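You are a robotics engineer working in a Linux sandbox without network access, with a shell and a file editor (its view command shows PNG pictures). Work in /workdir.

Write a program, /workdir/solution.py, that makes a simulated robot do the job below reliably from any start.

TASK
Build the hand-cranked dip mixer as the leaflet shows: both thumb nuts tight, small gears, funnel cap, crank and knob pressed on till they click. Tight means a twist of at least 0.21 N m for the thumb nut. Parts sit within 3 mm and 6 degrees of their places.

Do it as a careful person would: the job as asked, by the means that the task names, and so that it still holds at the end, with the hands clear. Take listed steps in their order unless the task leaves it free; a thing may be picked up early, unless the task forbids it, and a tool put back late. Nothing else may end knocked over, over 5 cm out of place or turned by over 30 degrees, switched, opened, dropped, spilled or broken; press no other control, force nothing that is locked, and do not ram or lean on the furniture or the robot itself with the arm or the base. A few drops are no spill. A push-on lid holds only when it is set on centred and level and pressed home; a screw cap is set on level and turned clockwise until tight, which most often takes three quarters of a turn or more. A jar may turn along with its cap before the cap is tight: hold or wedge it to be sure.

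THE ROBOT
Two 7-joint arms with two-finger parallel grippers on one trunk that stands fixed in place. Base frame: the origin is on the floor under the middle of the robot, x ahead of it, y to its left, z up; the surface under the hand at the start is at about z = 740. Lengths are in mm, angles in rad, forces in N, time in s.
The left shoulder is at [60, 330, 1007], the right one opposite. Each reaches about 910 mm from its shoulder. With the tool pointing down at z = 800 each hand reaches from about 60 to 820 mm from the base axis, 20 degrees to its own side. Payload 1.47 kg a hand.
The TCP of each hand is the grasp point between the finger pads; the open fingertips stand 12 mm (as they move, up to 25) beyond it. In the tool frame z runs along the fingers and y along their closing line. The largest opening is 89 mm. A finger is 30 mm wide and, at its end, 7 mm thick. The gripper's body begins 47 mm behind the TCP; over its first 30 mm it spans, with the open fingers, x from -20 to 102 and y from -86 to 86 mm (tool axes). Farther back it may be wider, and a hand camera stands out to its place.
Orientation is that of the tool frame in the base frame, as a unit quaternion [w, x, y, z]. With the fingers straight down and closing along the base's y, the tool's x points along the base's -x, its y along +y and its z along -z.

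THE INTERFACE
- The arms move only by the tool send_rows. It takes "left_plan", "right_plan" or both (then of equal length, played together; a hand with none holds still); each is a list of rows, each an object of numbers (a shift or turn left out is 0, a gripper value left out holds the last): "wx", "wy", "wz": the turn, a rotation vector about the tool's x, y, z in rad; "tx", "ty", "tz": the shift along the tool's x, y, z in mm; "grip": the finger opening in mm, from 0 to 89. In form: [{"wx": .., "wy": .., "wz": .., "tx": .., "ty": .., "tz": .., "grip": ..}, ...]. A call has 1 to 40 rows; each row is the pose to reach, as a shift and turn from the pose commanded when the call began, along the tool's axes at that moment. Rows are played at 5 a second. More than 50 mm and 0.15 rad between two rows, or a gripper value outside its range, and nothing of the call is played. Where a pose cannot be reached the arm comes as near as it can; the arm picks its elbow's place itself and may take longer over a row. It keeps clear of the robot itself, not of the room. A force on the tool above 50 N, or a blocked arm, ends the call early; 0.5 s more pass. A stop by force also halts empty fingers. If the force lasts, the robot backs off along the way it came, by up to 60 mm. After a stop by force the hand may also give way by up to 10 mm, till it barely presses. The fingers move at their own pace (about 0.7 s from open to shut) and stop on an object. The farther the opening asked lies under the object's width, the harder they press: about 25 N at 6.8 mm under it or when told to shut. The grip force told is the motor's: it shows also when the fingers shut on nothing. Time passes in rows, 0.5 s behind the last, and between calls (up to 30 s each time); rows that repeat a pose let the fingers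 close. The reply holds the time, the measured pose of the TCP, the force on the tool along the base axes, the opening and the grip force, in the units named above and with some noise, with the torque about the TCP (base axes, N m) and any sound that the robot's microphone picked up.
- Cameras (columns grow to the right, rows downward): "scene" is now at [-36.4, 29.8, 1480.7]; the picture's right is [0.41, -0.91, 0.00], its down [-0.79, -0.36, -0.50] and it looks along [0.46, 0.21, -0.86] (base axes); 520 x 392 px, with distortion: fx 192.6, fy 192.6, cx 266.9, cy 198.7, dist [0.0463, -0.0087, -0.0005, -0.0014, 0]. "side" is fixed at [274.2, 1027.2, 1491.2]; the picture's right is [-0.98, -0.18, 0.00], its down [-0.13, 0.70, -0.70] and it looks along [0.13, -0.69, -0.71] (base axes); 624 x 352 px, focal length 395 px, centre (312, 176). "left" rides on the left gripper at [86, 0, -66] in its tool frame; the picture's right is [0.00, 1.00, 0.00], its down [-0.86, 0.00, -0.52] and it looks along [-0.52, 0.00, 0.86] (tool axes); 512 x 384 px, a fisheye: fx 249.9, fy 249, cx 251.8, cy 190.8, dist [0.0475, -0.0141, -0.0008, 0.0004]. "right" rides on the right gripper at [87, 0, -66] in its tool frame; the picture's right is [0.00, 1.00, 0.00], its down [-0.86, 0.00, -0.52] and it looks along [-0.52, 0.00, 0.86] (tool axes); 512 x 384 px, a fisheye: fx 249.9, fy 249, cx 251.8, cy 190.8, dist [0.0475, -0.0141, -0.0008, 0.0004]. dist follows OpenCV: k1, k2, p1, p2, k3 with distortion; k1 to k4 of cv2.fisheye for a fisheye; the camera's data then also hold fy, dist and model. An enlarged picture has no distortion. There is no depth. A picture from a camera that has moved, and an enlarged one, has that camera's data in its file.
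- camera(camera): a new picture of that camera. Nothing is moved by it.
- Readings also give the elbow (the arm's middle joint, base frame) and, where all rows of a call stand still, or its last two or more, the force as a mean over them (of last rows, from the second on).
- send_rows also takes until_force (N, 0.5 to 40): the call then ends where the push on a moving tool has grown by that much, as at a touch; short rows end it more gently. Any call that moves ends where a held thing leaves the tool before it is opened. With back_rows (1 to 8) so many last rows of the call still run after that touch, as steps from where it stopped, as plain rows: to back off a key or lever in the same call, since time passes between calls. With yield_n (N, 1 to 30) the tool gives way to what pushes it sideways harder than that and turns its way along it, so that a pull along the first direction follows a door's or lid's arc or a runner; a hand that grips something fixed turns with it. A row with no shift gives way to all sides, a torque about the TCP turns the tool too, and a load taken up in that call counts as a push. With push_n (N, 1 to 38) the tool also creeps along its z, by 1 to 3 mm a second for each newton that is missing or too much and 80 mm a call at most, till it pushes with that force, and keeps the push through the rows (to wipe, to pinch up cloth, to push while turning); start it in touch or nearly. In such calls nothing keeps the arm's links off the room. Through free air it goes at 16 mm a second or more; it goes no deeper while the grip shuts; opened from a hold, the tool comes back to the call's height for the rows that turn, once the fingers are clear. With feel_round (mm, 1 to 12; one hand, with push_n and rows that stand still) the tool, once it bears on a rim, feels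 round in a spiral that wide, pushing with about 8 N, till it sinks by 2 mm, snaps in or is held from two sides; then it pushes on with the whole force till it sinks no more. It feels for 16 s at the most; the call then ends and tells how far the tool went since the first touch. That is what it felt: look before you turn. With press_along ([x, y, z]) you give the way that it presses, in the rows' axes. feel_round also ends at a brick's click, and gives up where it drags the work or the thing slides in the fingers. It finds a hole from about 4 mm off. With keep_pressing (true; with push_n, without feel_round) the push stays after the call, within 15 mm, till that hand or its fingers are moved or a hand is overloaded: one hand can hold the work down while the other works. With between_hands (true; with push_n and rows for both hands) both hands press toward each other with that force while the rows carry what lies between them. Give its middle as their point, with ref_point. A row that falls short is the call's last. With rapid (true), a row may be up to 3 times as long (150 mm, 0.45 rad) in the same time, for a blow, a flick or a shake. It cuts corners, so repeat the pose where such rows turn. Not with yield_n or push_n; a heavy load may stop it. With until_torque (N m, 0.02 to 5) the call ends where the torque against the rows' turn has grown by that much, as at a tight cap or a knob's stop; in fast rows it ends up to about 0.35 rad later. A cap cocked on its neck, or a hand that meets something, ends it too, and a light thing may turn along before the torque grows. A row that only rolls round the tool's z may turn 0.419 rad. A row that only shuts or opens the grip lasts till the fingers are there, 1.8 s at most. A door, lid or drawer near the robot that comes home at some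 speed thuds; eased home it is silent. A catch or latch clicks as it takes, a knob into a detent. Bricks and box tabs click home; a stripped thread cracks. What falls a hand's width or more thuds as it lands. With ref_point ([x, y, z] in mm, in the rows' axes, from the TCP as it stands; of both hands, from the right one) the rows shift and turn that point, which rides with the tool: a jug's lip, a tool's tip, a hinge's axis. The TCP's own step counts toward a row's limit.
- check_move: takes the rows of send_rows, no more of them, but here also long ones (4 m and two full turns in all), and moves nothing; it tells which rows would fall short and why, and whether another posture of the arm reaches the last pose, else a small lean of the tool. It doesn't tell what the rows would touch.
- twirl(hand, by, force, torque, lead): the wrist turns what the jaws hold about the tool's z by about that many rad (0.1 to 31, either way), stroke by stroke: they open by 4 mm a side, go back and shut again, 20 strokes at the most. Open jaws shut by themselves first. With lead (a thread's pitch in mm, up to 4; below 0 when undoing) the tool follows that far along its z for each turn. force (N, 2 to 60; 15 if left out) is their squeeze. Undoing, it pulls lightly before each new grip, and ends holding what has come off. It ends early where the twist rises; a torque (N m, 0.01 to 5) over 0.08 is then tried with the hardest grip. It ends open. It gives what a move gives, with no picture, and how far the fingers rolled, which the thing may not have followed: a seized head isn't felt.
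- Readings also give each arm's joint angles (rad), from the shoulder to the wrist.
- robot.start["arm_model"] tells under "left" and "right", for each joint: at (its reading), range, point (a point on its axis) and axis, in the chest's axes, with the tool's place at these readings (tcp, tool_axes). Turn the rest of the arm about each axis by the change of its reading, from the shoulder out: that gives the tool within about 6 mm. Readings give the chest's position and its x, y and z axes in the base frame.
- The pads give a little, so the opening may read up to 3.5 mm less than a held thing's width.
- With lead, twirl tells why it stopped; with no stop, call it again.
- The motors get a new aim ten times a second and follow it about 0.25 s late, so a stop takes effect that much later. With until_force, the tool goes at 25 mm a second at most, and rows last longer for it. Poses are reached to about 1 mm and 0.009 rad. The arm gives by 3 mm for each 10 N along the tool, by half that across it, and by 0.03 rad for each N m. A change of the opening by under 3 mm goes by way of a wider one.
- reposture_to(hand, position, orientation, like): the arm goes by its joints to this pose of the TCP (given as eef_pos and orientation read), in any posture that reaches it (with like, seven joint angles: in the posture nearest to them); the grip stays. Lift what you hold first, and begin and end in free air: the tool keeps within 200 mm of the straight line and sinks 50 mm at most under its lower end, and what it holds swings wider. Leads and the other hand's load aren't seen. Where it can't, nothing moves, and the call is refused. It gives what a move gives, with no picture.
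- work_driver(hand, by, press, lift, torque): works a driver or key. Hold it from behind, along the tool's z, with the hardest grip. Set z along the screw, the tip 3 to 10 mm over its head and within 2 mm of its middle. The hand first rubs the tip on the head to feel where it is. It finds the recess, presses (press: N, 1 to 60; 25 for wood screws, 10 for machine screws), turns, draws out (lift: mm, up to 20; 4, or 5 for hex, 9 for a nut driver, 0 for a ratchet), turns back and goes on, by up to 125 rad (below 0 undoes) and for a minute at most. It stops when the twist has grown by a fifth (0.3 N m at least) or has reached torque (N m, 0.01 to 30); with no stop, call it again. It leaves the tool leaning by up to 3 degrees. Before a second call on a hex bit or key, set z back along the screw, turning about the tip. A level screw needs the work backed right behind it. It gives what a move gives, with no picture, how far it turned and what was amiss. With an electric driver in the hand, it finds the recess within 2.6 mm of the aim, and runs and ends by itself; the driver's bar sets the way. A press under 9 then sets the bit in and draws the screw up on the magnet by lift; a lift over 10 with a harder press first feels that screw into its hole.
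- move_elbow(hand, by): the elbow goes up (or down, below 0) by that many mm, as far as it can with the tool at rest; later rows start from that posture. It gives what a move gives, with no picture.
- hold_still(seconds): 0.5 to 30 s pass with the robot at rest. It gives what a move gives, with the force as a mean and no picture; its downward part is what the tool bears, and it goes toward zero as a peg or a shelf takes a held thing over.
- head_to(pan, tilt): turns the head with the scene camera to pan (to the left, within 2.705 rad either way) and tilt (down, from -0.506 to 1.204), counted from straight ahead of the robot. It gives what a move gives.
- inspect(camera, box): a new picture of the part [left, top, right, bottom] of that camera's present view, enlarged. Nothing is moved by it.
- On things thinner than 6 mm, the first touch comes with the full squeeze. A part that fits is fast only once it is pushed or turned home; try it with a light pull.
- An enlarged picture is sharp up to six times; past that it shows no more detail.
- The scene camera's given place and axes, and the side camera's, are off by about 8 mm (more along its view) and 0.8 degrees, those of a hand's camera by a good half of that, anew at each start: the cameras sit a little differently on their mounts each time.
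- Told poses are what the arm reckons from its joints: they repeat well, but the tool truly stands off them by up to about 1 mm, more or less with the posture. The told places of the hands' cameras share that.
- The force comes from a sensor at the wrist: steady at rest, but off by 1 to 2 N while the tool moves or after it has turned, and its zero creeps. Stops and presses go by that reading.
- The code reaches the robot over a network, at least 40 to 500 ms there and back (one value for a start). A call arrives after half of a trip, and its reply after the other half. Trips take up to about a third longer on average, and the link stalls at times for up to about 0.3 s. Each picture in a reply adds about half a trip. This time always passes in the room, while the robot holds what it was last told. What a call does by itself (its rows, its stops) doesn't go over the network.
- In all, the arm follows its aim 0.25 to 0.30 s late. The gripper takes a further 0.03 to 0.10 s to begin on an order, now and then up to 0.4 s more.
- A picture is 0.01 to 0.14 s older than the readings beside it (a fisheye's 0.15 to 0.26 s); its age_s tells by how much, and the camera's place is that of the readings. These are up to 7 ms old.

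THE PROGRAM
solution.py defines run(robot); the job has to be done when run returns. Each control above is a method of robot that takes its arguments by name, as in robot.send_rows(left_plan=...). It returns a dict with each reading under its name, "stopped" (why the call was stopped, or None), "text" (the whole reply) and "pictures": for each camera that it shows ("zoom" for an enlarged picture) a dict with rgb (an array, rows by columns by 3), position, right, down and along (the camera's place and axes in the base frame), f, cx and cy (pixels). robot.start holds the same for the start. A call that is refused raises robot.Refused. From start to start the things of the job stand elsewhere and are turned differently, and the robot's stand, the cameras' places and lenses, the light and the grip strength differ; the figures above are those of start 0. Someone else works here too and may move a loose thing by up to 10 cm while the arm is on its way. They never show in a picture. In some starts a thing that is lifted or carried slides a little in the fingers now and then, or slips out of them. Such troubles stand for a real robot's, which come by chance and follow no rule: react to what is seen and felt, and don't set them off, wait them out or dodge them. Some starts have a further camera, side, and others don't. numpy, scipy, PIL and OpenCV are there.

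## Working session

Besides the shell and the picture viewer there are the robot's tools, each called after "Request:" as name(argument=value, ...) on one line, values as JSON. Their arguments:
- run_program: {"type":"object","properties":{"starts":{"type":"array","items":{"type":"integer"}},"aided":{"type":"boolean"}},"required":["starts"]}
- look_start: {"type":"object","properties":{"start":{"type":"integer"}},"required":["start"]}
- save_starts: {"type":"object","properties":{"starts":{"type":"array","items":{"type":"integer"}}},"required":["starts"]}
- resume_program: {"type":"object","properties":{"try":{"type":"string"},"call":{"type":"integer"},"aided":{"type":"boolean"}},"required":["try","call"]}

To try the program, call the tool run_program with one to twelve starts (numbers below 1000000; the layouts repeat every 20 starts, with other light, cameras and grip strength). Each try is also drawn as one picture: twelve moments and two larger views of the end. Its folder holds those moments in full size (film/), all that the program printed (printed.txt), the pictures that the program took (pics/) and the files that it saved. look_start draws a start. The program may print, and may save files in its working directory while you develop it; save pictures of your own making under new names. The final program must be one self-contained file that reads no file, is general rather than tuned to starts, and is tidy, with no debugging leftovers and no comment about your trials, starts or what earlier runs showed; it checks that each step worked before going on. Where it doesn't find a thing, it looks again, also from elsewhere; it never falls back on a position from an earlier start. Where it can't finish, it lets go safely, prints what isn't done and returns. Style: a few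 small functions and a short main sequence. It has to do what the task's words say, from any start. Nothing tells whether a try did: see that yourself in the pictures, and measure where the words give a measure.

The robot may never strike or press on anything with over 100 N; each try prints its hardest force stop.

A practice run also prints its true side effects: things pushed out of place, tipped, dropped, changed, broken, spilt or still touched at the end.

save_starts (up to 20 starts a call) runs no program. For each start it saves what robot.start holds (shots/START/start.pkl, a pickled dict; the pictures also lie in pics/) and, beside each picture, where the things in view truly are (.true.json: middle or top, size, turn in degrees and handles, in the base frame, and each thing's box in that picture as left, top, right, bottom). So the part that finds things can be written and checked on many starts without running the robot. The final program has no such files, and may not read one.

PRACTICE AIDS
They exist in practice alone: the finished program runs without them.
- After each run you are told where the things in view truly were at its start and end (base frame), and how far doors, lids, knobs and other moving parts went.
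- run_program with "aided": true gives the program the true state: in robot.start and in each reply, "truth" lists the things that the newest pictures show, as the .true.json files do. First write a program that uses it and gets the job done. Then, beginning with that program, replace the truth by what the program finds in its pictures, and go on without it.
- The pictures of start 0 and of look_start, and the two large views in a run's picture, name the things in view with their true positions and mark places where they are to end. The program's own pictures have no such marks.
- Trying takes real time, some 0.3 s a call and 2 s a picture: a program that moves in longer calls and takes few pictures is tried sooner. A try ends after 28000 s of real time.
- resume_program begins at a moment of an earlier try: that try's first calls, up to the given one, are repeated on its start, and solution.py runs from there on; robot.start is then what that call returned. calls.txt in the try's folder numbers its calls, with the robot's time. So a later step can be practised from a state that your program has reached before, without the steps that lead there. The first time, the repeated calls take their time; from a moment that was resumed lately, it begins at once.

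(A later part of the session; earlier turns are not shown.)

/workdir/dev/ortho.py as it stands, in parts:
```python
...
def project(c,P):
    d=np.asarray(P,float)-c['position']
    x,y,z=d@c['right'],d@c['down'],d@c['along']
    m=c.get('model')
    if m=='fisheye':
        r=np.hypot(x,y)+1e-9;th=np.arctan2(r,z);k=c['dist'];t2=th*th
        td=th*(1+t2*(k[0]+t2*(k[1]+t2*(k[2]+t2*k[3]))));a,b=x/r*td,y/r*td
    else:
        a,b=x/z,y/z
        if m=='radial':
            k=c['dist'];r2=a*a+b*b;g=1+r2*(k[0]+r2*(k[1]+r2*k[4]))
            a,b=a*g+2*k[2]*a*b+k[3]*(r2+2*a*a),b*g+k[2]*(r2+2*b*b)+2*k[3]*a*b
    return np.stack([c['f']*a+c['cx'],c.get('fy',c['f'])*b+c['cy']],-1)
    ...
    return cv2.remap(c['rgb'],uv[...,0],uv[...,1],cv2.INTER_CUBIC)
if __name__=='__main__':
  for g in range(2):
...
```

Request:
run_program(starts=[12,13,14,15,16,17,18,19])

```text
start 12: the program ran to its end; ended at 34 s after 51 calls; force stops 0; side effects: none; picture: runs/007_start12/film.png
truly, at the start (base frame, mm): mixer base middle [445.0, 220.0, 813.0], turned -90.0 degrees; bowl ring middle [348.0, 389.0, 747.0], turned -75.0 degrees; dip bowl middle [502.0, 391.0, 775.0], turned -99.0 degrees; gear deck middle [404.0, 548.0, 776.0], turned -164.0 degrees; mixer whisk middle [581.0, -46.0, 785.0], turned 18.0 degrees; mixer whisk middle [536.0, -218.0, 785.0], turned -9.0 degrees; thrust washer middle [435.0, 53.0, 761.0], turned -90.0 degrees; drive gear middle [319.0, 139.0, 768.0], turned 156.0 degrees; spacer sleeve middle [310.0, -246.0, 752.0], turned 50.0 degrees; spacer sleeve middle [351.0, -247.0, 752.0], turned -174.0 degrees; gear cover middle [627.0, 564.0, 765.0], turned -12.0 degrees; feed funnel middle [535.0, -130.0, 811.0], turned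 -90.0 degrees; small gear middle [256.0, -97.0, 749.0], turned -119.0 degrees; small gear middle [338.0, 255.0, 749.0], turned -164.0 degrees; thumb nut middle [455.0, -243.0, 748.0], turned -142.0 degrees; thumb nut middle [325.0, -79.0, 758.0], turned -93.0 degrees
truly, at the end (base frame, mm): mixer base middle [445.0, 220.0, 813.0], turned -90.0 degrees; bowl ring middle [348.0, 389.0, 747.0], turned -75.0 degrees; dip bowl middle [502.0, 391.0, 775.0], turned -99.0 degrees; gear deck middle [404.0, 548.0, 776.0], turned -164.0 degrees; mixer whisk middle [581.0, -46.0, 785.0], turned 18.0 degrees; mixer whisk middle [536.0, -218.0, 785.0], turned -9.0 degrees; thrust washer middle [435.0, 53.0, 761.0], turned -90.0 degrees; drive gear middle [319.0, 139.0, 768.0], turned 156.0 degrees; spacer sleeve middle [310.0, -246.0, 752.0], turned 50.0 degrees; spacer sleeve middle [351.0, -247.0, 752.0], turned -174.0 degrees; gear cover middle [627.0, 564.0, 765.0], turned -12.0 degrees; feed funnel middle [535.0, -130.0, 811.0], turned -90.0 degrees; small gear middle [256.0, -97.0, 749.0], turned -119.0 degrees; small gear middle [338.0, 255.0, 749.0], turned -164.0 degrees; thumb nut middle [455.0, -243.0, 748.0], turned -142.0 degrees; thumb nut middle [325.0, -79.0, 758.0], turned -93.0 degrees

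start 13: the program ran to its end; ended at 52 s after 51 calls; force stops 0; side effects: none; picture: runs/007_start13/film.png
truly, at the start (base frame, mm): mixer base middle [431.0, 126.0, 813.0], turned -94.0 degrees; bowl ring middle [311.0, 303.0, 747.0], turned 77.0 degrees; dip bowl middle [506.0, 308.0, 775.0], turned -91.0 degrees; gear deck middle [313.0, 473.0, 776.0], turned -90.0 degrees; mixer whisk middle [596.0, 162.0, 785.0], turned 44.0 degrees; mixer whisk middle [597.0, -24.0, 785.0], turned 19.0 degrees; thrust washer middle [435.0, -47.0, 761.0], turned -90.0 degrees; drive gear middle [349.0, -314.0, 774.0], turned -78.0 degrees; spacer sleeve middle [320.0, 10.0, 752.0], turned 176.0 degrees; spacer sleeve middle [363.0, -176.0, 762.0], turned 77.0 degrees; gear cover middle [463.0, 474.0, 765.0], turned -90.0 degrees; feed funnel middle [558.0, -251.0, 811.0], turned -88.0 degrees; small gear middle [558.0, 98.0, 749.0], turned 153.0 degrees; small gear middle [376.0, -45.0, 759.0], turned 68.0 degrees; thumb nut middle [478.0, -348.0, 748.0], turned 158.0 degrees; thumb nut middle [266.0, -197.0, 748.0], turned 103.0 degrees
truly, at the end (base frame, mm): mixer base middle [431.0, 126.0, 813.0], turned -94.0 degrees; bowl ring middle [311.0, 303.0, 747.0], turned 77.0 degrees; dip bowl middle [506.0, 308.0, 775.0], turned -91.0 degrees; gear deck middle [313.0, 473.0, 776.0], turned -90.0 degrees; mixer whisk middle [596.0, 162.0, 785.0], turned 44.0 degrees; mixer whisk middle [597.0, -24.0, 785.0], turned 19.0 degrees; thrust washer middle [435.0, -47.0, 761.0], turned -90.0 degrees; drive gear middle [349.0, -314.0, 774.0], turned -78.0 degrees; spacer sleeve middle [320.0, 10.0, 752.0], turned 176.0 degrees; spacer sleeve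 middle [363.0, -176.0, 762.0], turned 77.0 degrees; gear cover middle [463.0, 474.0, 765.0], turned -90.0 degrees; feed funnel middle [558.0, -251.0, 811.0], turned -88.0 degrees; small gear middle [558.0, 98.0, 749.0], turned 153.0 degrees; small gear middle [376.0, -45.0, 759.0], turned 68.0 degrees; thumb nut middle [478.0, -348.0, 748.0], turned 158.0 degrees; thumb nut middle [266.0, -197.0, 748.0], turned 103.0 degrees

start 14: the program ran to its end; ended at 36 s after 51 calls; force stops 0; side effects: none; picture: runs/007_start14/film.png
truly, at the start (base frame, mm): mixer base middle [524.0, 207.0, 813.0], turned -95.0 degrees; bowl ring middle [374.0, 398.0, 747.0], turned -8.0 degrees; dip bowl middle [596.0, 391.0, 775.0], turned -91.0 degrees; gear deck middle [392.0, 454.0, 776.0], turned 12.0 degrees; mixer whisk middle [698.0, -162.0, 785.0], turned 127.0 degrees; mixer whisk middle [671.0, 116.0, 785.0], turned -120.0 degrees; thrust washer middle [485.0, 53.0, 761.0], turned -90.0 degrees; drive gear middle [360.0, -110.0, 778.0], turned -31.0 degrees; spacer sleeve middle [302.0, 186.0, 763.0], turned 142.0 degrees; spacer sleeve middle [428.0, -233.0, 752.0], turned -22.0 degrees; gear cover middle [576.0, 554.0, 765.0], turned -92.0 degrees; feed funnel middle [585.0, -130.0, 811.0], turned -90.0 degrees; small gear middle [407.0, 277.0, 749.0], turned 118.0 degrees; small gear middle [497.0, -241.0, 749.0], turned 43.0 degrees; thumb nut middle [701.0, -77.0, 748.0], turned -62.0 degrees; thumb nut middle [324.0, 103.0, 748.0], turned -28.0 degrees
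truly, at the end (base frame, mm): mixer base middle [524.0, 207.0, 813.0], turned -95.0 degrees; bowl ring middle [374.0, 398.0, 747.0], turned -8.0 degrees; dip bowl middle [596.0, 391.0, 775.0], turned -91.0 degrees; gear deck middle [392.0, 454.0, 776.0], turned 12.0 degrees; mixer whisk middle [698.0, -162.0, 785.0], turned 127.0 degrees; mixer whisk middle [671.0, 116.0, 785.0], turned -120.0 degrees; thrust washer middle [485.0, 53.0, 761.0], turned -90.0 degrees; drive gear middle [360.0, -110.0, 778.0], turned -31.0 degrees; spacer sleeve middle [302.0, 186.0, 763.0], turned 142.0 degrees; spacer sleeve middle [428.0, -233.0, 752.0], turned -22.0 degrees; gear cover middle [576.0, 554.0, 765.0], turned -92.0 degrees; feed funnel middle [585.0, -130.0, 811.0], turned -90.0 degrees; small gear middle [407.0, 277.0, 749.0], turned 118.0 degrees; small gear middle [497.0, -241.0, 749.0], turned 43.0 degrees; thumb nut middle [701.0, -77.0, 748.0], turned -62.0 degrees; thumb nut middle [324.0, 103.0, 748.0], turned -28.0 degrees

start 15: the program ran to its end; ended at 38 s after 51 calls; force stops 0; side effects: none; picture: runs/007_start15/film.png
truly, at the start (base frame, mm): mixer base middle [445.0, 170.0, 813.0], turned -90.0 degrees; bowl ring middle [264.0, 364.0, 747.0], turned 110.0 degrees; dip bowl middle [500.0, 356.0, 775.0], turned -96.0 degrees; gear deck middle [419.0, 535.0, 776.0], turned -28.0 degrees; mixer whisk middle [555.0, 239.0, 785.0], turned -81.0 degrees; mixer whisk middle [645.0, -100.0, 785.0], turned -138.0 degrees; thrust washer middle [435.0, 3.0, 761.0], turned -90.0 degrees; drive gear middle [418.0, -197.0, 778.0], turned -90.0 degrees; spacer sleeve middle [259.0, -185.0, 752.0], turned -94.0 degrees;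 spacer sleeve middle [447.0, 50.0, 752.0], turned 69.0 degrees; gear cover middle [596.0, 529.0, 765.0], turned -88.0 degrees; feed funnel middle [540.0, -174.0, 811.0], turned -88.0 degrees; small gear middle [339.0, 128.0, 749.0], turned -36.0 degrees; small gear middle [380.0, -29.0, 759.0], turned 77.0 degrees; thumb nut middle [324.0, 194.0, 748.0], turned -131.0 degrees; thumb nut middle [245.0, -244.0, 748.0], turned -46.0 degrees
truly, at the end (base frame, mm): mixer base middle [445.0, 170.0, 813.0], turned -90.0 degrees; bowl ring middle [264.0, 364.0, 747.0], turned 110.0 degrees; dip bowl middle [500.0, 356.0, 775.0], turned -96.0 degrees; gear deck middle [419.0, 535.0, 776.0], turned -28.0 degrees; mixer whisk middle [555.0, 239.0, 785.0], turned -81.0 degrees; mixer whisk middle [645.0, -100.0, 785.0], turned -138.0 degrees; thrust washer middle [435.0, 3.0, 761.0], turned -90.0 degrees; drive gear middle [418.0, -197.0, 778.0], turned -90.0 degrees; spacer sleeve middle [259.0, -185.0, 752.0], turned -94.0 degrees; spacer sleeve middle [447.0, 50.0, 752.0], turned 69.0 degrees; gear cover middle [596.0, 529.0, 765.0], turned -88.0 degrees; feed funnel middle [540.0, -174.0, 811.0], turned -88.0 degrees; small gear middle [339.0, 128.0, 749.0], turned -36.0 degrees; small gear middle [380.0, -29.0, 759.0], turned 77.0 degrees; thumb nut middle [324.0, 194.0, 748.0], turned -131.0 degrees; thumb nut middle [245.0, -244.0, 748.0], turned -46.0 degrees

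start 16: the program ran to its end; ended at 49 s after 51 calls; force stops 0; side effects: none; picture: runs/007_start16/film.png
truly, at the start (base frame, mm): mixer base middle [398.0, 98.0, 813.0], turned -90.0 degrees; bowl ring middle [257.0, 61.0, 747.0], turned -73.0 degrees; dip bowl middle [484.0, 288.0, 775.0], turned -93.0 degrees; gear deck middle [236.0, 419.0, 776.0], turned 67.0 degrees; mixer whisk middle [573.0, -304.0, 785.0], turned -173.0 degrees; mixer whisk middle [542.0, -244.0, 785.0], turned 113.0 degrees; thrust washer middle [385.0, -47.0, 761.0], turned -90.0 degrees; drive gear middle [223.0, -162.0, 774.0], turned 50.0 degrees; spacer sleeve middle [309.0, -55.0, 762.0], turned -109.0 degrees; spacer sleeve middle [523.0, 80.0, 752.0], turned -165.0 degrees; gear cover middle [474.0, 473.0, 765.0], turned -129.0 degrees; feed funnel middle [471.0, -250.0, 811.0], turned -94.0 degrees; small gear middle [198.0, -47.0, 749.0], turned -173.0 degrees; small gear middle [283.0, 242.0, 761.0], turned 77.0 degrees; thumb nut middle [217.0, -329.0, 748.0], turned 22.0 degrees; thumb nut middle [447.0, -344.0, 748.0], turned 121.0 degrees
truly, at the end (base frame, mm): mixer base middle [398.0, 98.0, 813.0], turned -90.0 degrees; bowl ring middle [257.0, 61.0, 747.0], turned -73.0 degrees; dip bowl middle [484.0, 288.0, 775.0], turned -93.0 degrees; gear deck middle [236.0, 419.0, 776.0], turned 67.0 degrees; mixer whisk middle [573.0, -304.0, 785.0], turned -173.0 degrees; mixer whisk middle [542.0, -244.0, 785.0], turned 113.0 degrees; thrust washer middle [385.0, -47.0, 761.0], turned -90.0 degrees; drive gear middle [223.0, -162.0, 774.0], turned 50.0 degrees; spacer sleeve middle [309.0, -55.0, 762.0], turned -109.0 degrees;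 spacer sleeve middle [523.0, 80.0, 752.0], turned -165.0 degrees; gear cover middle [474.0, 473.0, 765.0], turned -129.0 degrees; feed funnel middle [471.0, -250.0, 811.0], turned -94.0 degrees; small gear middle [198.0, -47.0, 749.0], turned -173.0 degrees; small gear middle [283.0, 242.0, 761.0], turned 77.0 degrees; thumb nut middle [217.0, -329.0, 748.0], turned 22.0 degrees; thumb nut middle [447.0, -344.0, 748.0], turned 121.0 degrees

start 17: the program ran to its end; ended at 34 s after 51 calls; force stops 0; side effects: none; picture: runs/007_start17/film.png
truly, at the start (base frame, mm): mixer base middle [495.0, 170.0, 813.0], turned -90.0 degrees; bowl ring middle [420.0, 337.0, 747.0], turned 15.0 degrees; dip bowl middle [594.0, 375.0, 775.0], turned -10.0 degrees; gear deck middle [416.0, 492.0, 776.0], turned 77.0 degrees; mixer whisk middle [646.0, 103.0, 785.0], turned -114.0 degrees; mixer whisk middle [744.0, -193.0, 785.0], turned -71.0 degrees; thrust washer middle [485.0, 3.0, 761.0], turned -90.0 degrees; drive gear middle [577.0, -276.0, 768.0], turned 175.0 degrees; spacer sleeve middle [392.0, 162.0, 752.0], turned -142.0 degrees; spacer sleeve middle [387.0, 225.0, 752.0], turned -62.0 degrees; gear cover middle [599.0, 562.0, 765.0], turned 98.0 degrees; feed funnel middle [580.0, -186.0, 811.0], turned -91.0 degrees; small gear middle [312.0, -159.0, 749.0], turned 47.0 degrees; small gear middle [303.0, -28.0, 749.0], turned -147.0 degrees; thumb nut middle [308.0, -216.0, 748.0], turned -143.0 degrees; thumb nut middle [502.0, -64.0, 758.0], turned 146.0 degrees
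truly, at the end (base frame, mm): mixer base middle [495.0, 170.0, 813.0], turned -90.0 degrees; bowl ring middle [420.0, 337.0, 747.0], turned 15.0 degrees; dip bowl middle [594.0, 375.0, 775.0], turned -10.0 degrees; gear deck middle [416.0, 492.0, 776.0], turned 77.0 degrees; mixer whisk middle [646.0, 103.0, 785.0], turned -114.0 degrees; mixer whisk middle [744.0, -193.0, 785.0], turned -71.0 degrees; thrust washer middle [485.0, 3.0, 761.0], turned -90.0 degrees; drive gear middle [577.0, -276.0, 768.0], turned 175.0 degrees; spacer sleeve middle [392.0, 162.0, 752.0], turned -142.0 degrees; spacer sleeve middle [387.0, 225.0, 752.0], turned -62.0 degrees; gear cover middle [599.0, 562.0, 765.0], turned 98.0 degrees; feed funnel middle [580.0, -186.0, 811.0], turned -91.0 degrees; small gear middle [312.0, -159.0, 749.0], turned 47.0 degrees; small gear middle [303.0, -28.0, 749.0], turned -147.0 degrees; thumb nut middle [308.0, -216.0, 748.0], turned -143.0 degrees; thumb nut middle [502.0, -64.0, 758.0], turned 146.0 degrees

start 18: the program ran to its end; ended at 60 s after 51 calls; force stops 0; side effects: none; picture: runs/007_start18/film.png
truly, at the start (base frame, mm): mixer base middle [578.0, 204.0, 813.0], turned 13.0 degrees; bowl ring middle [497.0, 439.0, 747.0], turned -91.0 degrees; dip bowl middle [647.0, 390.0, 775.0], turned -80.0 degrees; gear deck middle [435.0, 447.0, 775.0], turned 88.0 degrees; mixer whisk middle [558.0, 11.0, 760.0], turned -111.0 degrees; mixer whisk middle [629.0, 74.0, 785.0], turned -8.0 degrees; thrust washer middle [535.0, 53.0, 761.0], turned -90.0 degrees; drive gear middle [470.0, -123.0, 778.0], turned 161.0 degrees; spacer sleeve middle [372.0, -35.0, 752.0], turned 121.0 degrees; spacer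 sleeve middle [366.0, 225.0, 752.0], turned 66.0 degrees; gear cover middle [709.0, 567.0, 763.0], turned -5.0 degrees; feed funnel middle [626.0, -155.0, 811.0], turned -95.0 degrees; small gear middle [372.0, 46.0, 749.0], turned -41.0 degrees; small gear middle [343.0, -192.0, 749.0], turned 86.0 degrees; thumb nut middle [407.0, -261.0, 748.0], turned 38.0 degrees; thumb nut middle [539.0, -32.0, 758.0], turned 94.0 degrees
truly, at the end (base frame, mm): mixer base middle [578.0, 204.0, 813.0], turned 13.0 degrees; bowl ring middle [497.0, 439.0, 747.0], turned -91.0 degrees; dip bowl middle [647.0, 390.0, 775.0], turned -80.0 degrees; gear deck middle [435.0, 447.0, 775.0], turned 88.0 degrees; mixer whisk middle [558.0, 11.0, 760.0], turned -111.0 degrees; mixer whisk middle [629.0, 74.0, 785.0], turned -8.0 degrees; thrust washer middle [535.0, 53.0, 761.0], turned -90.0 degrees; drive gear middle [470.0, -123.0, 778.0], turned 161.0 degrees; spacer sleeve middle [372.0, -35.0, 752.0], turned 121.0 degrees; spacer sleeve middle [366.0, 225.0, 752.0], turned 66.0 degrees; gear cover middle [709.0, 567.0, 763.0], turned -5.0 degrees; feed funnel middle [626.0, -155.0, 811.0], turned -95.0 degrees; small gear middle [372.0, 46.0, 749.0], turned -41.0 degrees; small gear middle [343.0, -192.0, 749.0], turned 86.0 degrees; thumb nut middle [407.0, -261.0, 748.0], turned 38.0 degrees; thumb nut middle [539.0, -32.0, 758.0], turned 94.0 degrees

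start 19: the program ran to its end; ended at 57 s after 51 calls; force stops 0; side effects: none; picture: runs/007_start19/film.png
truly, at the start (base frame, mm): mixer base middle [419.0, 157.0, 813.0], turned -95.0 degrees; bowl ring middle [298.0, 350.0, 747.0], turned 72.0 degrees; dip bowl middle [534.0, 335.0, 775.0], turned -86.0 degrees; gear deck middle [257.0, 556.0, 776.0], turned -3.0 degrees; mixer whisk middle [682.0, -133.0, 785.0], turned -44.0 degrees; mixer whisk middle [303.0, 101.0, 785.0], turned -140.0 degrees; thrust washer middle [385.0, 3.0, 761.0], turned -90.0 degrees; drive gear middle [420.0, -285.0, 768.0], turned 84.0 degrees; spacer sleeve middle [236.0, 101.0, 752.0], turned 101.0 degrees; spacer sleeve middle [627.0, -108.0, 752.0], turned -83.0 degrees; gear cover middle [479.0, 473.0, 763.0], turned 4.0 degrees; feed funnel middle [508.0, -181.0, 811.0], turned -86.0 degrees; small gear middle [222.0, 151.0, 749.0], turned 76.0 degrees; small gear middle [280.0, 171.0, 749.0], turned 104.0 degrees; thumb nut middle [219.0, -112.0, 748.0], turned -25.0 degrees; thumb nut middle [401.0, -169.0, 758.0], turned 179.0 degrees
truly, at the end (base frame, mm): mixer base middle [419.0, 157.0, 813.0], turned -95.0 degrees; bowl ring middle [298.0, 350.0, 747.0], turned 72.0 degrees; dip bowl middle [534.0, 335.0, 775.0], turned -86.0 degrees; gear deck middle [257.0, 556.0, 776.0], turned -3.0 degrees; mixer whisk middle [682.0, -133.0, 785.0], turned -44.0 degrees; mixer whisk middle [303.0, 101.0, 785.0], turned -140.0 degrees; thrust washer middle [385.0, 3.0, 761.0], turned -90.0 degrees; drive gear middle [420.0, -285.0, 768.0], turned 84.0 degrees; spacer sleeve middle [236.0, 101.0, 752.0], turned 101.0 degrees; spacer sleeve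 middle [627.0, -108.0, 752.0], turned -83.0 degrees; gear cover middle [479.0, 473.0, 763.0], turned 4.0 degrees; feed funnel middle [508.0, -181.0, 811.0], turned -86.0 degrees; small gear middle [222.0, 151.0, 749.0], turned 76.0 degrees; small gear middle [280.0, 171.0, 749.0], turned 104.0 degrees; thumb nut middle [219.0, -112.0, 748.0], turned -25.0 degrees; thumb nut middle [401.0, -169.0, 758.0], turned 179.0 degrees
```

```bash
cd /workdir; ls runs; cat runs/006*/printed.txt runs/007*/printed.txt
```

```text
002_start1
003_start0
004_start0
005_start0
005_start1
005_start2
006_start0
006_start1
006_start10
006_start11
006_start2
006_start3
006_start4
006_start5
006_start6
006_start7
006_start8
006_start9
007_start12
007_start13
007_start14
007_start15
007_start16
007_start17
007_start18
007_start19
```

```bash
cd /workdir; mkdir -p dev/S; for s in $(seq 0 19); do cp runs/00[67]_start$s/P.pkl dev/S/$s.pkl; done
cat > dev/ba.py <<'E'
import pickle,numpy as np,cv2,sys,itertools
from scipy.spatial.transform import Rotation as Rot
from scipy.optimize import least_squares
def camR(p):
    R=np.stack([p['right'],p['down'],p['along']],1);u,s,vt=np.linalg.svd(R);return u@vt
def corrected(p,d):
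    q=dict(p);R=camR(p);q['position']=p['position']+R@d[:3];R=R@Rot.from_rotvec(d[3:]).as_matrix()
    q['right'],q['down'],q['along']=R.T;return q
def calibrate(P,verbose=False,zprior=True):
    sift=cv2.SIFT_create(1500,contrastThreshold=0.02);F=[]
    for p in P:
        k,d=sift.detectAndCompute(cv2.cvtColor(p['rgb'],cv2.COLOR_RGB2GRAY),None)
        uv=np.array([x.pt for x in k])-0.25;F.append((np.c_[(uv-[p['cx'],p['cy']])/p['f'],np.ones(len(uv))],d))
    Rs=np.array([camR(p) for p in P]);C=np.array([p['position'] for p in P]);M=[]
    bf=cv2.BFMatcher()
    for i,j in itertools.combinations(range(len(P)),2):
        if np.linalg.norm(C[i]-C[j])>260: continue
        m=np.array([(a.queryIdx,a.trainIdx) for a,b in bf.knnMatch(F[i][1],F[j][1],k=2) if a.distance<0.75*b.distance]).reshape(-1,2).astype(int)
        M+= [(i,j,*F[i][0][a],*F[j][0][b]) for a,b in m]
    M=np.array(M);I,J=M[:,0].astype(int),M[:,1].astype(int);A,B=M[:,2:5],M[:,5:8]
    def res(d,full=False):
        R=Rs@Rot.from_rotvec(d[3:]).as_matrix();c=C+Rs@d[:3]
        a=np.einsum('nij,nj->ni',R[I],A);b=np.einsum('nij,nj->ni',R[J],B);a/=np.linalg.norm(a,axis=1)[:,None];b/=np.linalg.norm(b,axis=1)[:,None]
        n=np.cross(a,b);nn=(n*n).sum(1);t=c[J]-c[I]
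        s=(np.cross(t,b)*n).sum(1)/nn;e=(t*n).sum(1)/np.sqrt(nn)
        return (e,c[I]+a*s[:,None],s) if full else e/np.maximum(s,50)*350
    e,X,s=res(np.zeros(6),True);ok=(abs(e)<20)&(X[:,2]>715)&(X[:,2]<1000)&(s>150)
    I,J,A,B=I[ok],J[ok],A[ok],B[ok];d=np.zeros(6)
    for sc in(3,1,.4):
        d=least_squares(lambda d:np.r_[res(d),d[:3]*.02],d,loss='cauchy',f_scale=sc,x_scale=[1,1,1,.003,.003,.003]).x
    e,X,s=res(d,True)
    return d,e,X
if __name__=='__main__':
    out={}
    for s in range(20):
        P=pickle.load(open(f'dev/S/{s}.pkl','rb'))
        for h in('left','right'):
            d,e,X=calibrate([p for p in P if p['hand']==h and p['tag'] in('survey','roll')]);out[s,h]=d
            z=X[abs(e)<.7,2];hh,ed=np.histogram(z,np.arange(730,765,.5));k=np.argsort(-hh)[:3]
            print(s,h,len(e),'med %.2f'%np.median(abs(e)),d[:3].round(1),np.degrees(d[3:]).round(2),ed[k]+.25)
    pickle.dump(out,open('dev/cal_ba.pkl','wb'))
E
time python3 dev/ba.py | head -40
cat > dev/mosaic.py <<'E'
import pickle,numpy as np,cv2,sys
sys.path.insert(0,'dev')
from ba import corrected
from ortho import project
cal=pickle.load(open('dev/cal_ba.pkl','rb'))
def mosaic(s,step=1.0):
    P=[corrected(p,cal[s,p['hand']]) for p in pickle.load(open(f'dev/S/{s}.pkl','rb')) if p['tag']=='survey']
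    X,Y=np.meshgrid(np.arange(830,140,-step),np.arange(730,-480,-step),indexing='ij');G=np.stack([X,Y,X*0+752],-1)
    out=np.zeros(X.shape+(3,),np.uint8);best=np.full(X.shape,1e9)
    for p in P:
        uv=project(p,G).astype(np.float32);ok=(uv>1).all(-1)&(uv[...,0]<510)&(uv[...,1]<478)
        d=np.hypot(X-p['position'][0],Y-p['position'][1]);m=ok&(d<best)
        im=cv2.remap(p['rgb'],uv[...,0],uv[...,1],cv2.INTER_CUBIC);out[m]=im[m];best[m]=d[m]
    cv2.putText(out,str(s),(5,30),0,1,(255,255,0),2)
    return out
if __name__=='__main__':
    for g in range(5):
        m=[mosaic(s,1.25) for s in range(4*g,4*g+4)]
        cv2.imwrite(f'dev/m{g}.png',np.vstack([np.hstack(m[:2]),np.hstack(m[2:])])[...,::-1])
E
python3 dev/mosaic.py
```

```text
0 left 1969 med 0.58 [ 1.   3.4 -2.3] [-0.2  -0.33 -0.37] [759.25 758.75 756.75]
0 right 1335 med 0.59 [ 0.9 -4.1 10.1] [-0.61  0.26  0.05] [756.25 755.25 763.75]
1 left 995 med 0.61 [-0.6 -4.   0.5] [-0.34 -0.33  0.01] [756.75 754.75 761.25]
1 right 1674 med 0.25 [-2.4 -0.6 -8.4] [-0.06 -0.16 -0.26] [753.25 752.25 763.25]
2 left 802 med 0.68 [ 4.4 -4.8  2.2] [-0.44  0.31 -0.08] [759.25 758.25 763.75]
2 right 777 med 0.46 [ 5.2  2.6 -3.4] [-0.03 -0.37  0.2 ] [763.75 753.25 752.25]
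3 left 1169 med 0.71 [ 5.8 -0.3  5.2] [-0.45  0.15 -0.19] [758.75 755.75 753.75]
3 right 736 med 0.47 [ 0.4  4.4 -5.9] [ 0.03 -0.17  0.14] [752.75 756.25 758.25]
4 left 1681 med 0.29 [ 3.2 -3.6 -0.6] [ 0.16  0.23 -0.04] [756.25 756.75 757.25]
4 right 948 med 0.43 [-3.7  0.4  0.5] [-0.02 -0.13 -0.3 ] [753.25 763.75 754.25]
5 left 1123 med 1.06 [ 5.5 -2.6  0.6] [-0.81  0.18 -0.69] [762.75 757.25 763.25]
5 right 827 med 0.68 [-2.4  4.6  0.8] [ 0.19  0.27 -0.04] [760.25 749.75 755.75]
6 left 580 med 0.65 [ 0.3  2.9 -4.2] [ 0.04 -0.54  0.01] [756.25 759.25 761.75]
6 right 726 med 0.63 [-2.7  8.2 -3.4] [0.39 0.18 0.27] [761.75 762.25 760.25]
7 left 830 med 0.71 [ 0.9  0.4 -0. ] [-0.65 -0.01 -0.15] [755.25 748.75 761.25]
7 right 1158 med 0.50 [-0.9  1.8  1.9] [-0.27  0.37  0.16] [759.25 751.75 764.25]
8 left 709 med 0.40 [ 1.9  1.2 -0.9] [-0.1   0.01  0.12] [755.75 756.25 759.75]
8 right 1200 med 0.29 [ 1.6 -2.   5. ] [0.03 0.04 0.07] [764.25 748.75 753.25]
9 left 2577 med 0.34 [ 0.2 -2.6  8. ] [ 0.18  0.11 -0.05] [753.75 752.25 757.25]
9 right 986 med 0.40 [ -2.3  -2.  -10.9] [0.16 0.11 0.61] [758.75 760.75 752.25]
10 left 1005 med 0.51 [ 3.4 -4.  10.3] [-0.29 -0.22 -0.18] [757.25 757.75 758.75]
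10 right 2165 med 0.20 [1.  0.1 9.9] [ 0.04 -0.28  0.11] [761.25 758.75 754.25]
11 left 1374 med 0.42 [ 0.6 -3.9 -0.1] [-0.19 -0.34 -0.82] [755.25 753.25 760.25]
11 right 733 med 0.66 [ 3.9 -2.5 -2.1] [ 0.03  0.51 -0.2 ] [763.75 742.25 762.75]
12 left 875 med 0.58 [ 2.6 -1.3  3.5] [-0.36  0.45  0.04] [755.75 757.25 762.75]
12 right 720 med 0.34 [-7.3  1.6 -3. ] [-0.09  0.17 -0.19] [753.25 754.25 761.25]
13 left 913 med 0.46 [-3.  -1.4 -9.3] [-0.24  0.34 -0.15] [755.75 759.75 759.25]
13 right 1090 med 0.30 [ 3.4 -1.  -4. ] [-0.1  -0.48  0.03] [764.25 763.25 762.25]
14 left 759 med 1.01 [-2.5  6.1  2. ] [ 0.53 -0.33 -0.33] [762.75 760.75 761.25]
14 right 1192 med 0.95 [-1.6 -4.3  4.8] [0.12 0.15 0.28] [757.25 762.25 758.25]
15 left 1359 med 0.50 [3.4 3.8 1.6] [-0.05 -0.35 -0.19] [753.75 753.25 754.25]
15 right 1057 med 0.36 [ 7.3 -3.7  0.5] [-0.12 -0.51 -0.4 ] [756.75 764.25 752.75]
16 left 1040 med 0.36 [-2.7 -3.5  4. ] [0.17 0.21 0.11] [763.25 762.25 751.75]
16 right 2473 med 0.23 [4.1 0.8 4.2] [-0.17 -0.05  0.78] [754.25 757.75 761.25]
17 left 948 med 0.83 [-1.9 -0.1  2.8] [ 0.57  0.08 -0.35] [762.25 761.75 763.75]
17 right 822 med 0.71 [0.4 1.4 1.2] [ 0.38  0.15 -0.15] [748.75 754.25 746.25]
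18 left 796 med 0.58 [-3.6  3.6 -1.7] [ 0.29 -0.1   0.28] [762.25 761.25 759.25]
18 right 1334 med 0.42 [ 1.6 -2.3 -1.7] [-0.17  0.03  0.22] [759.75 750.25 762.75]
19 left 1234 med 0.49 [-2.1 -1.8 10.1] [ 0.06 -0.16  0.44] [756.25 754.25 738.75]
19 right 1043 med 0.41 [-3.5 -0.6 -1.4] [0.24 0.11 0.33] [749.25 763.25 746.75]
real	0m49.561s
user	1m2.716s
sys	0m6.628s
```

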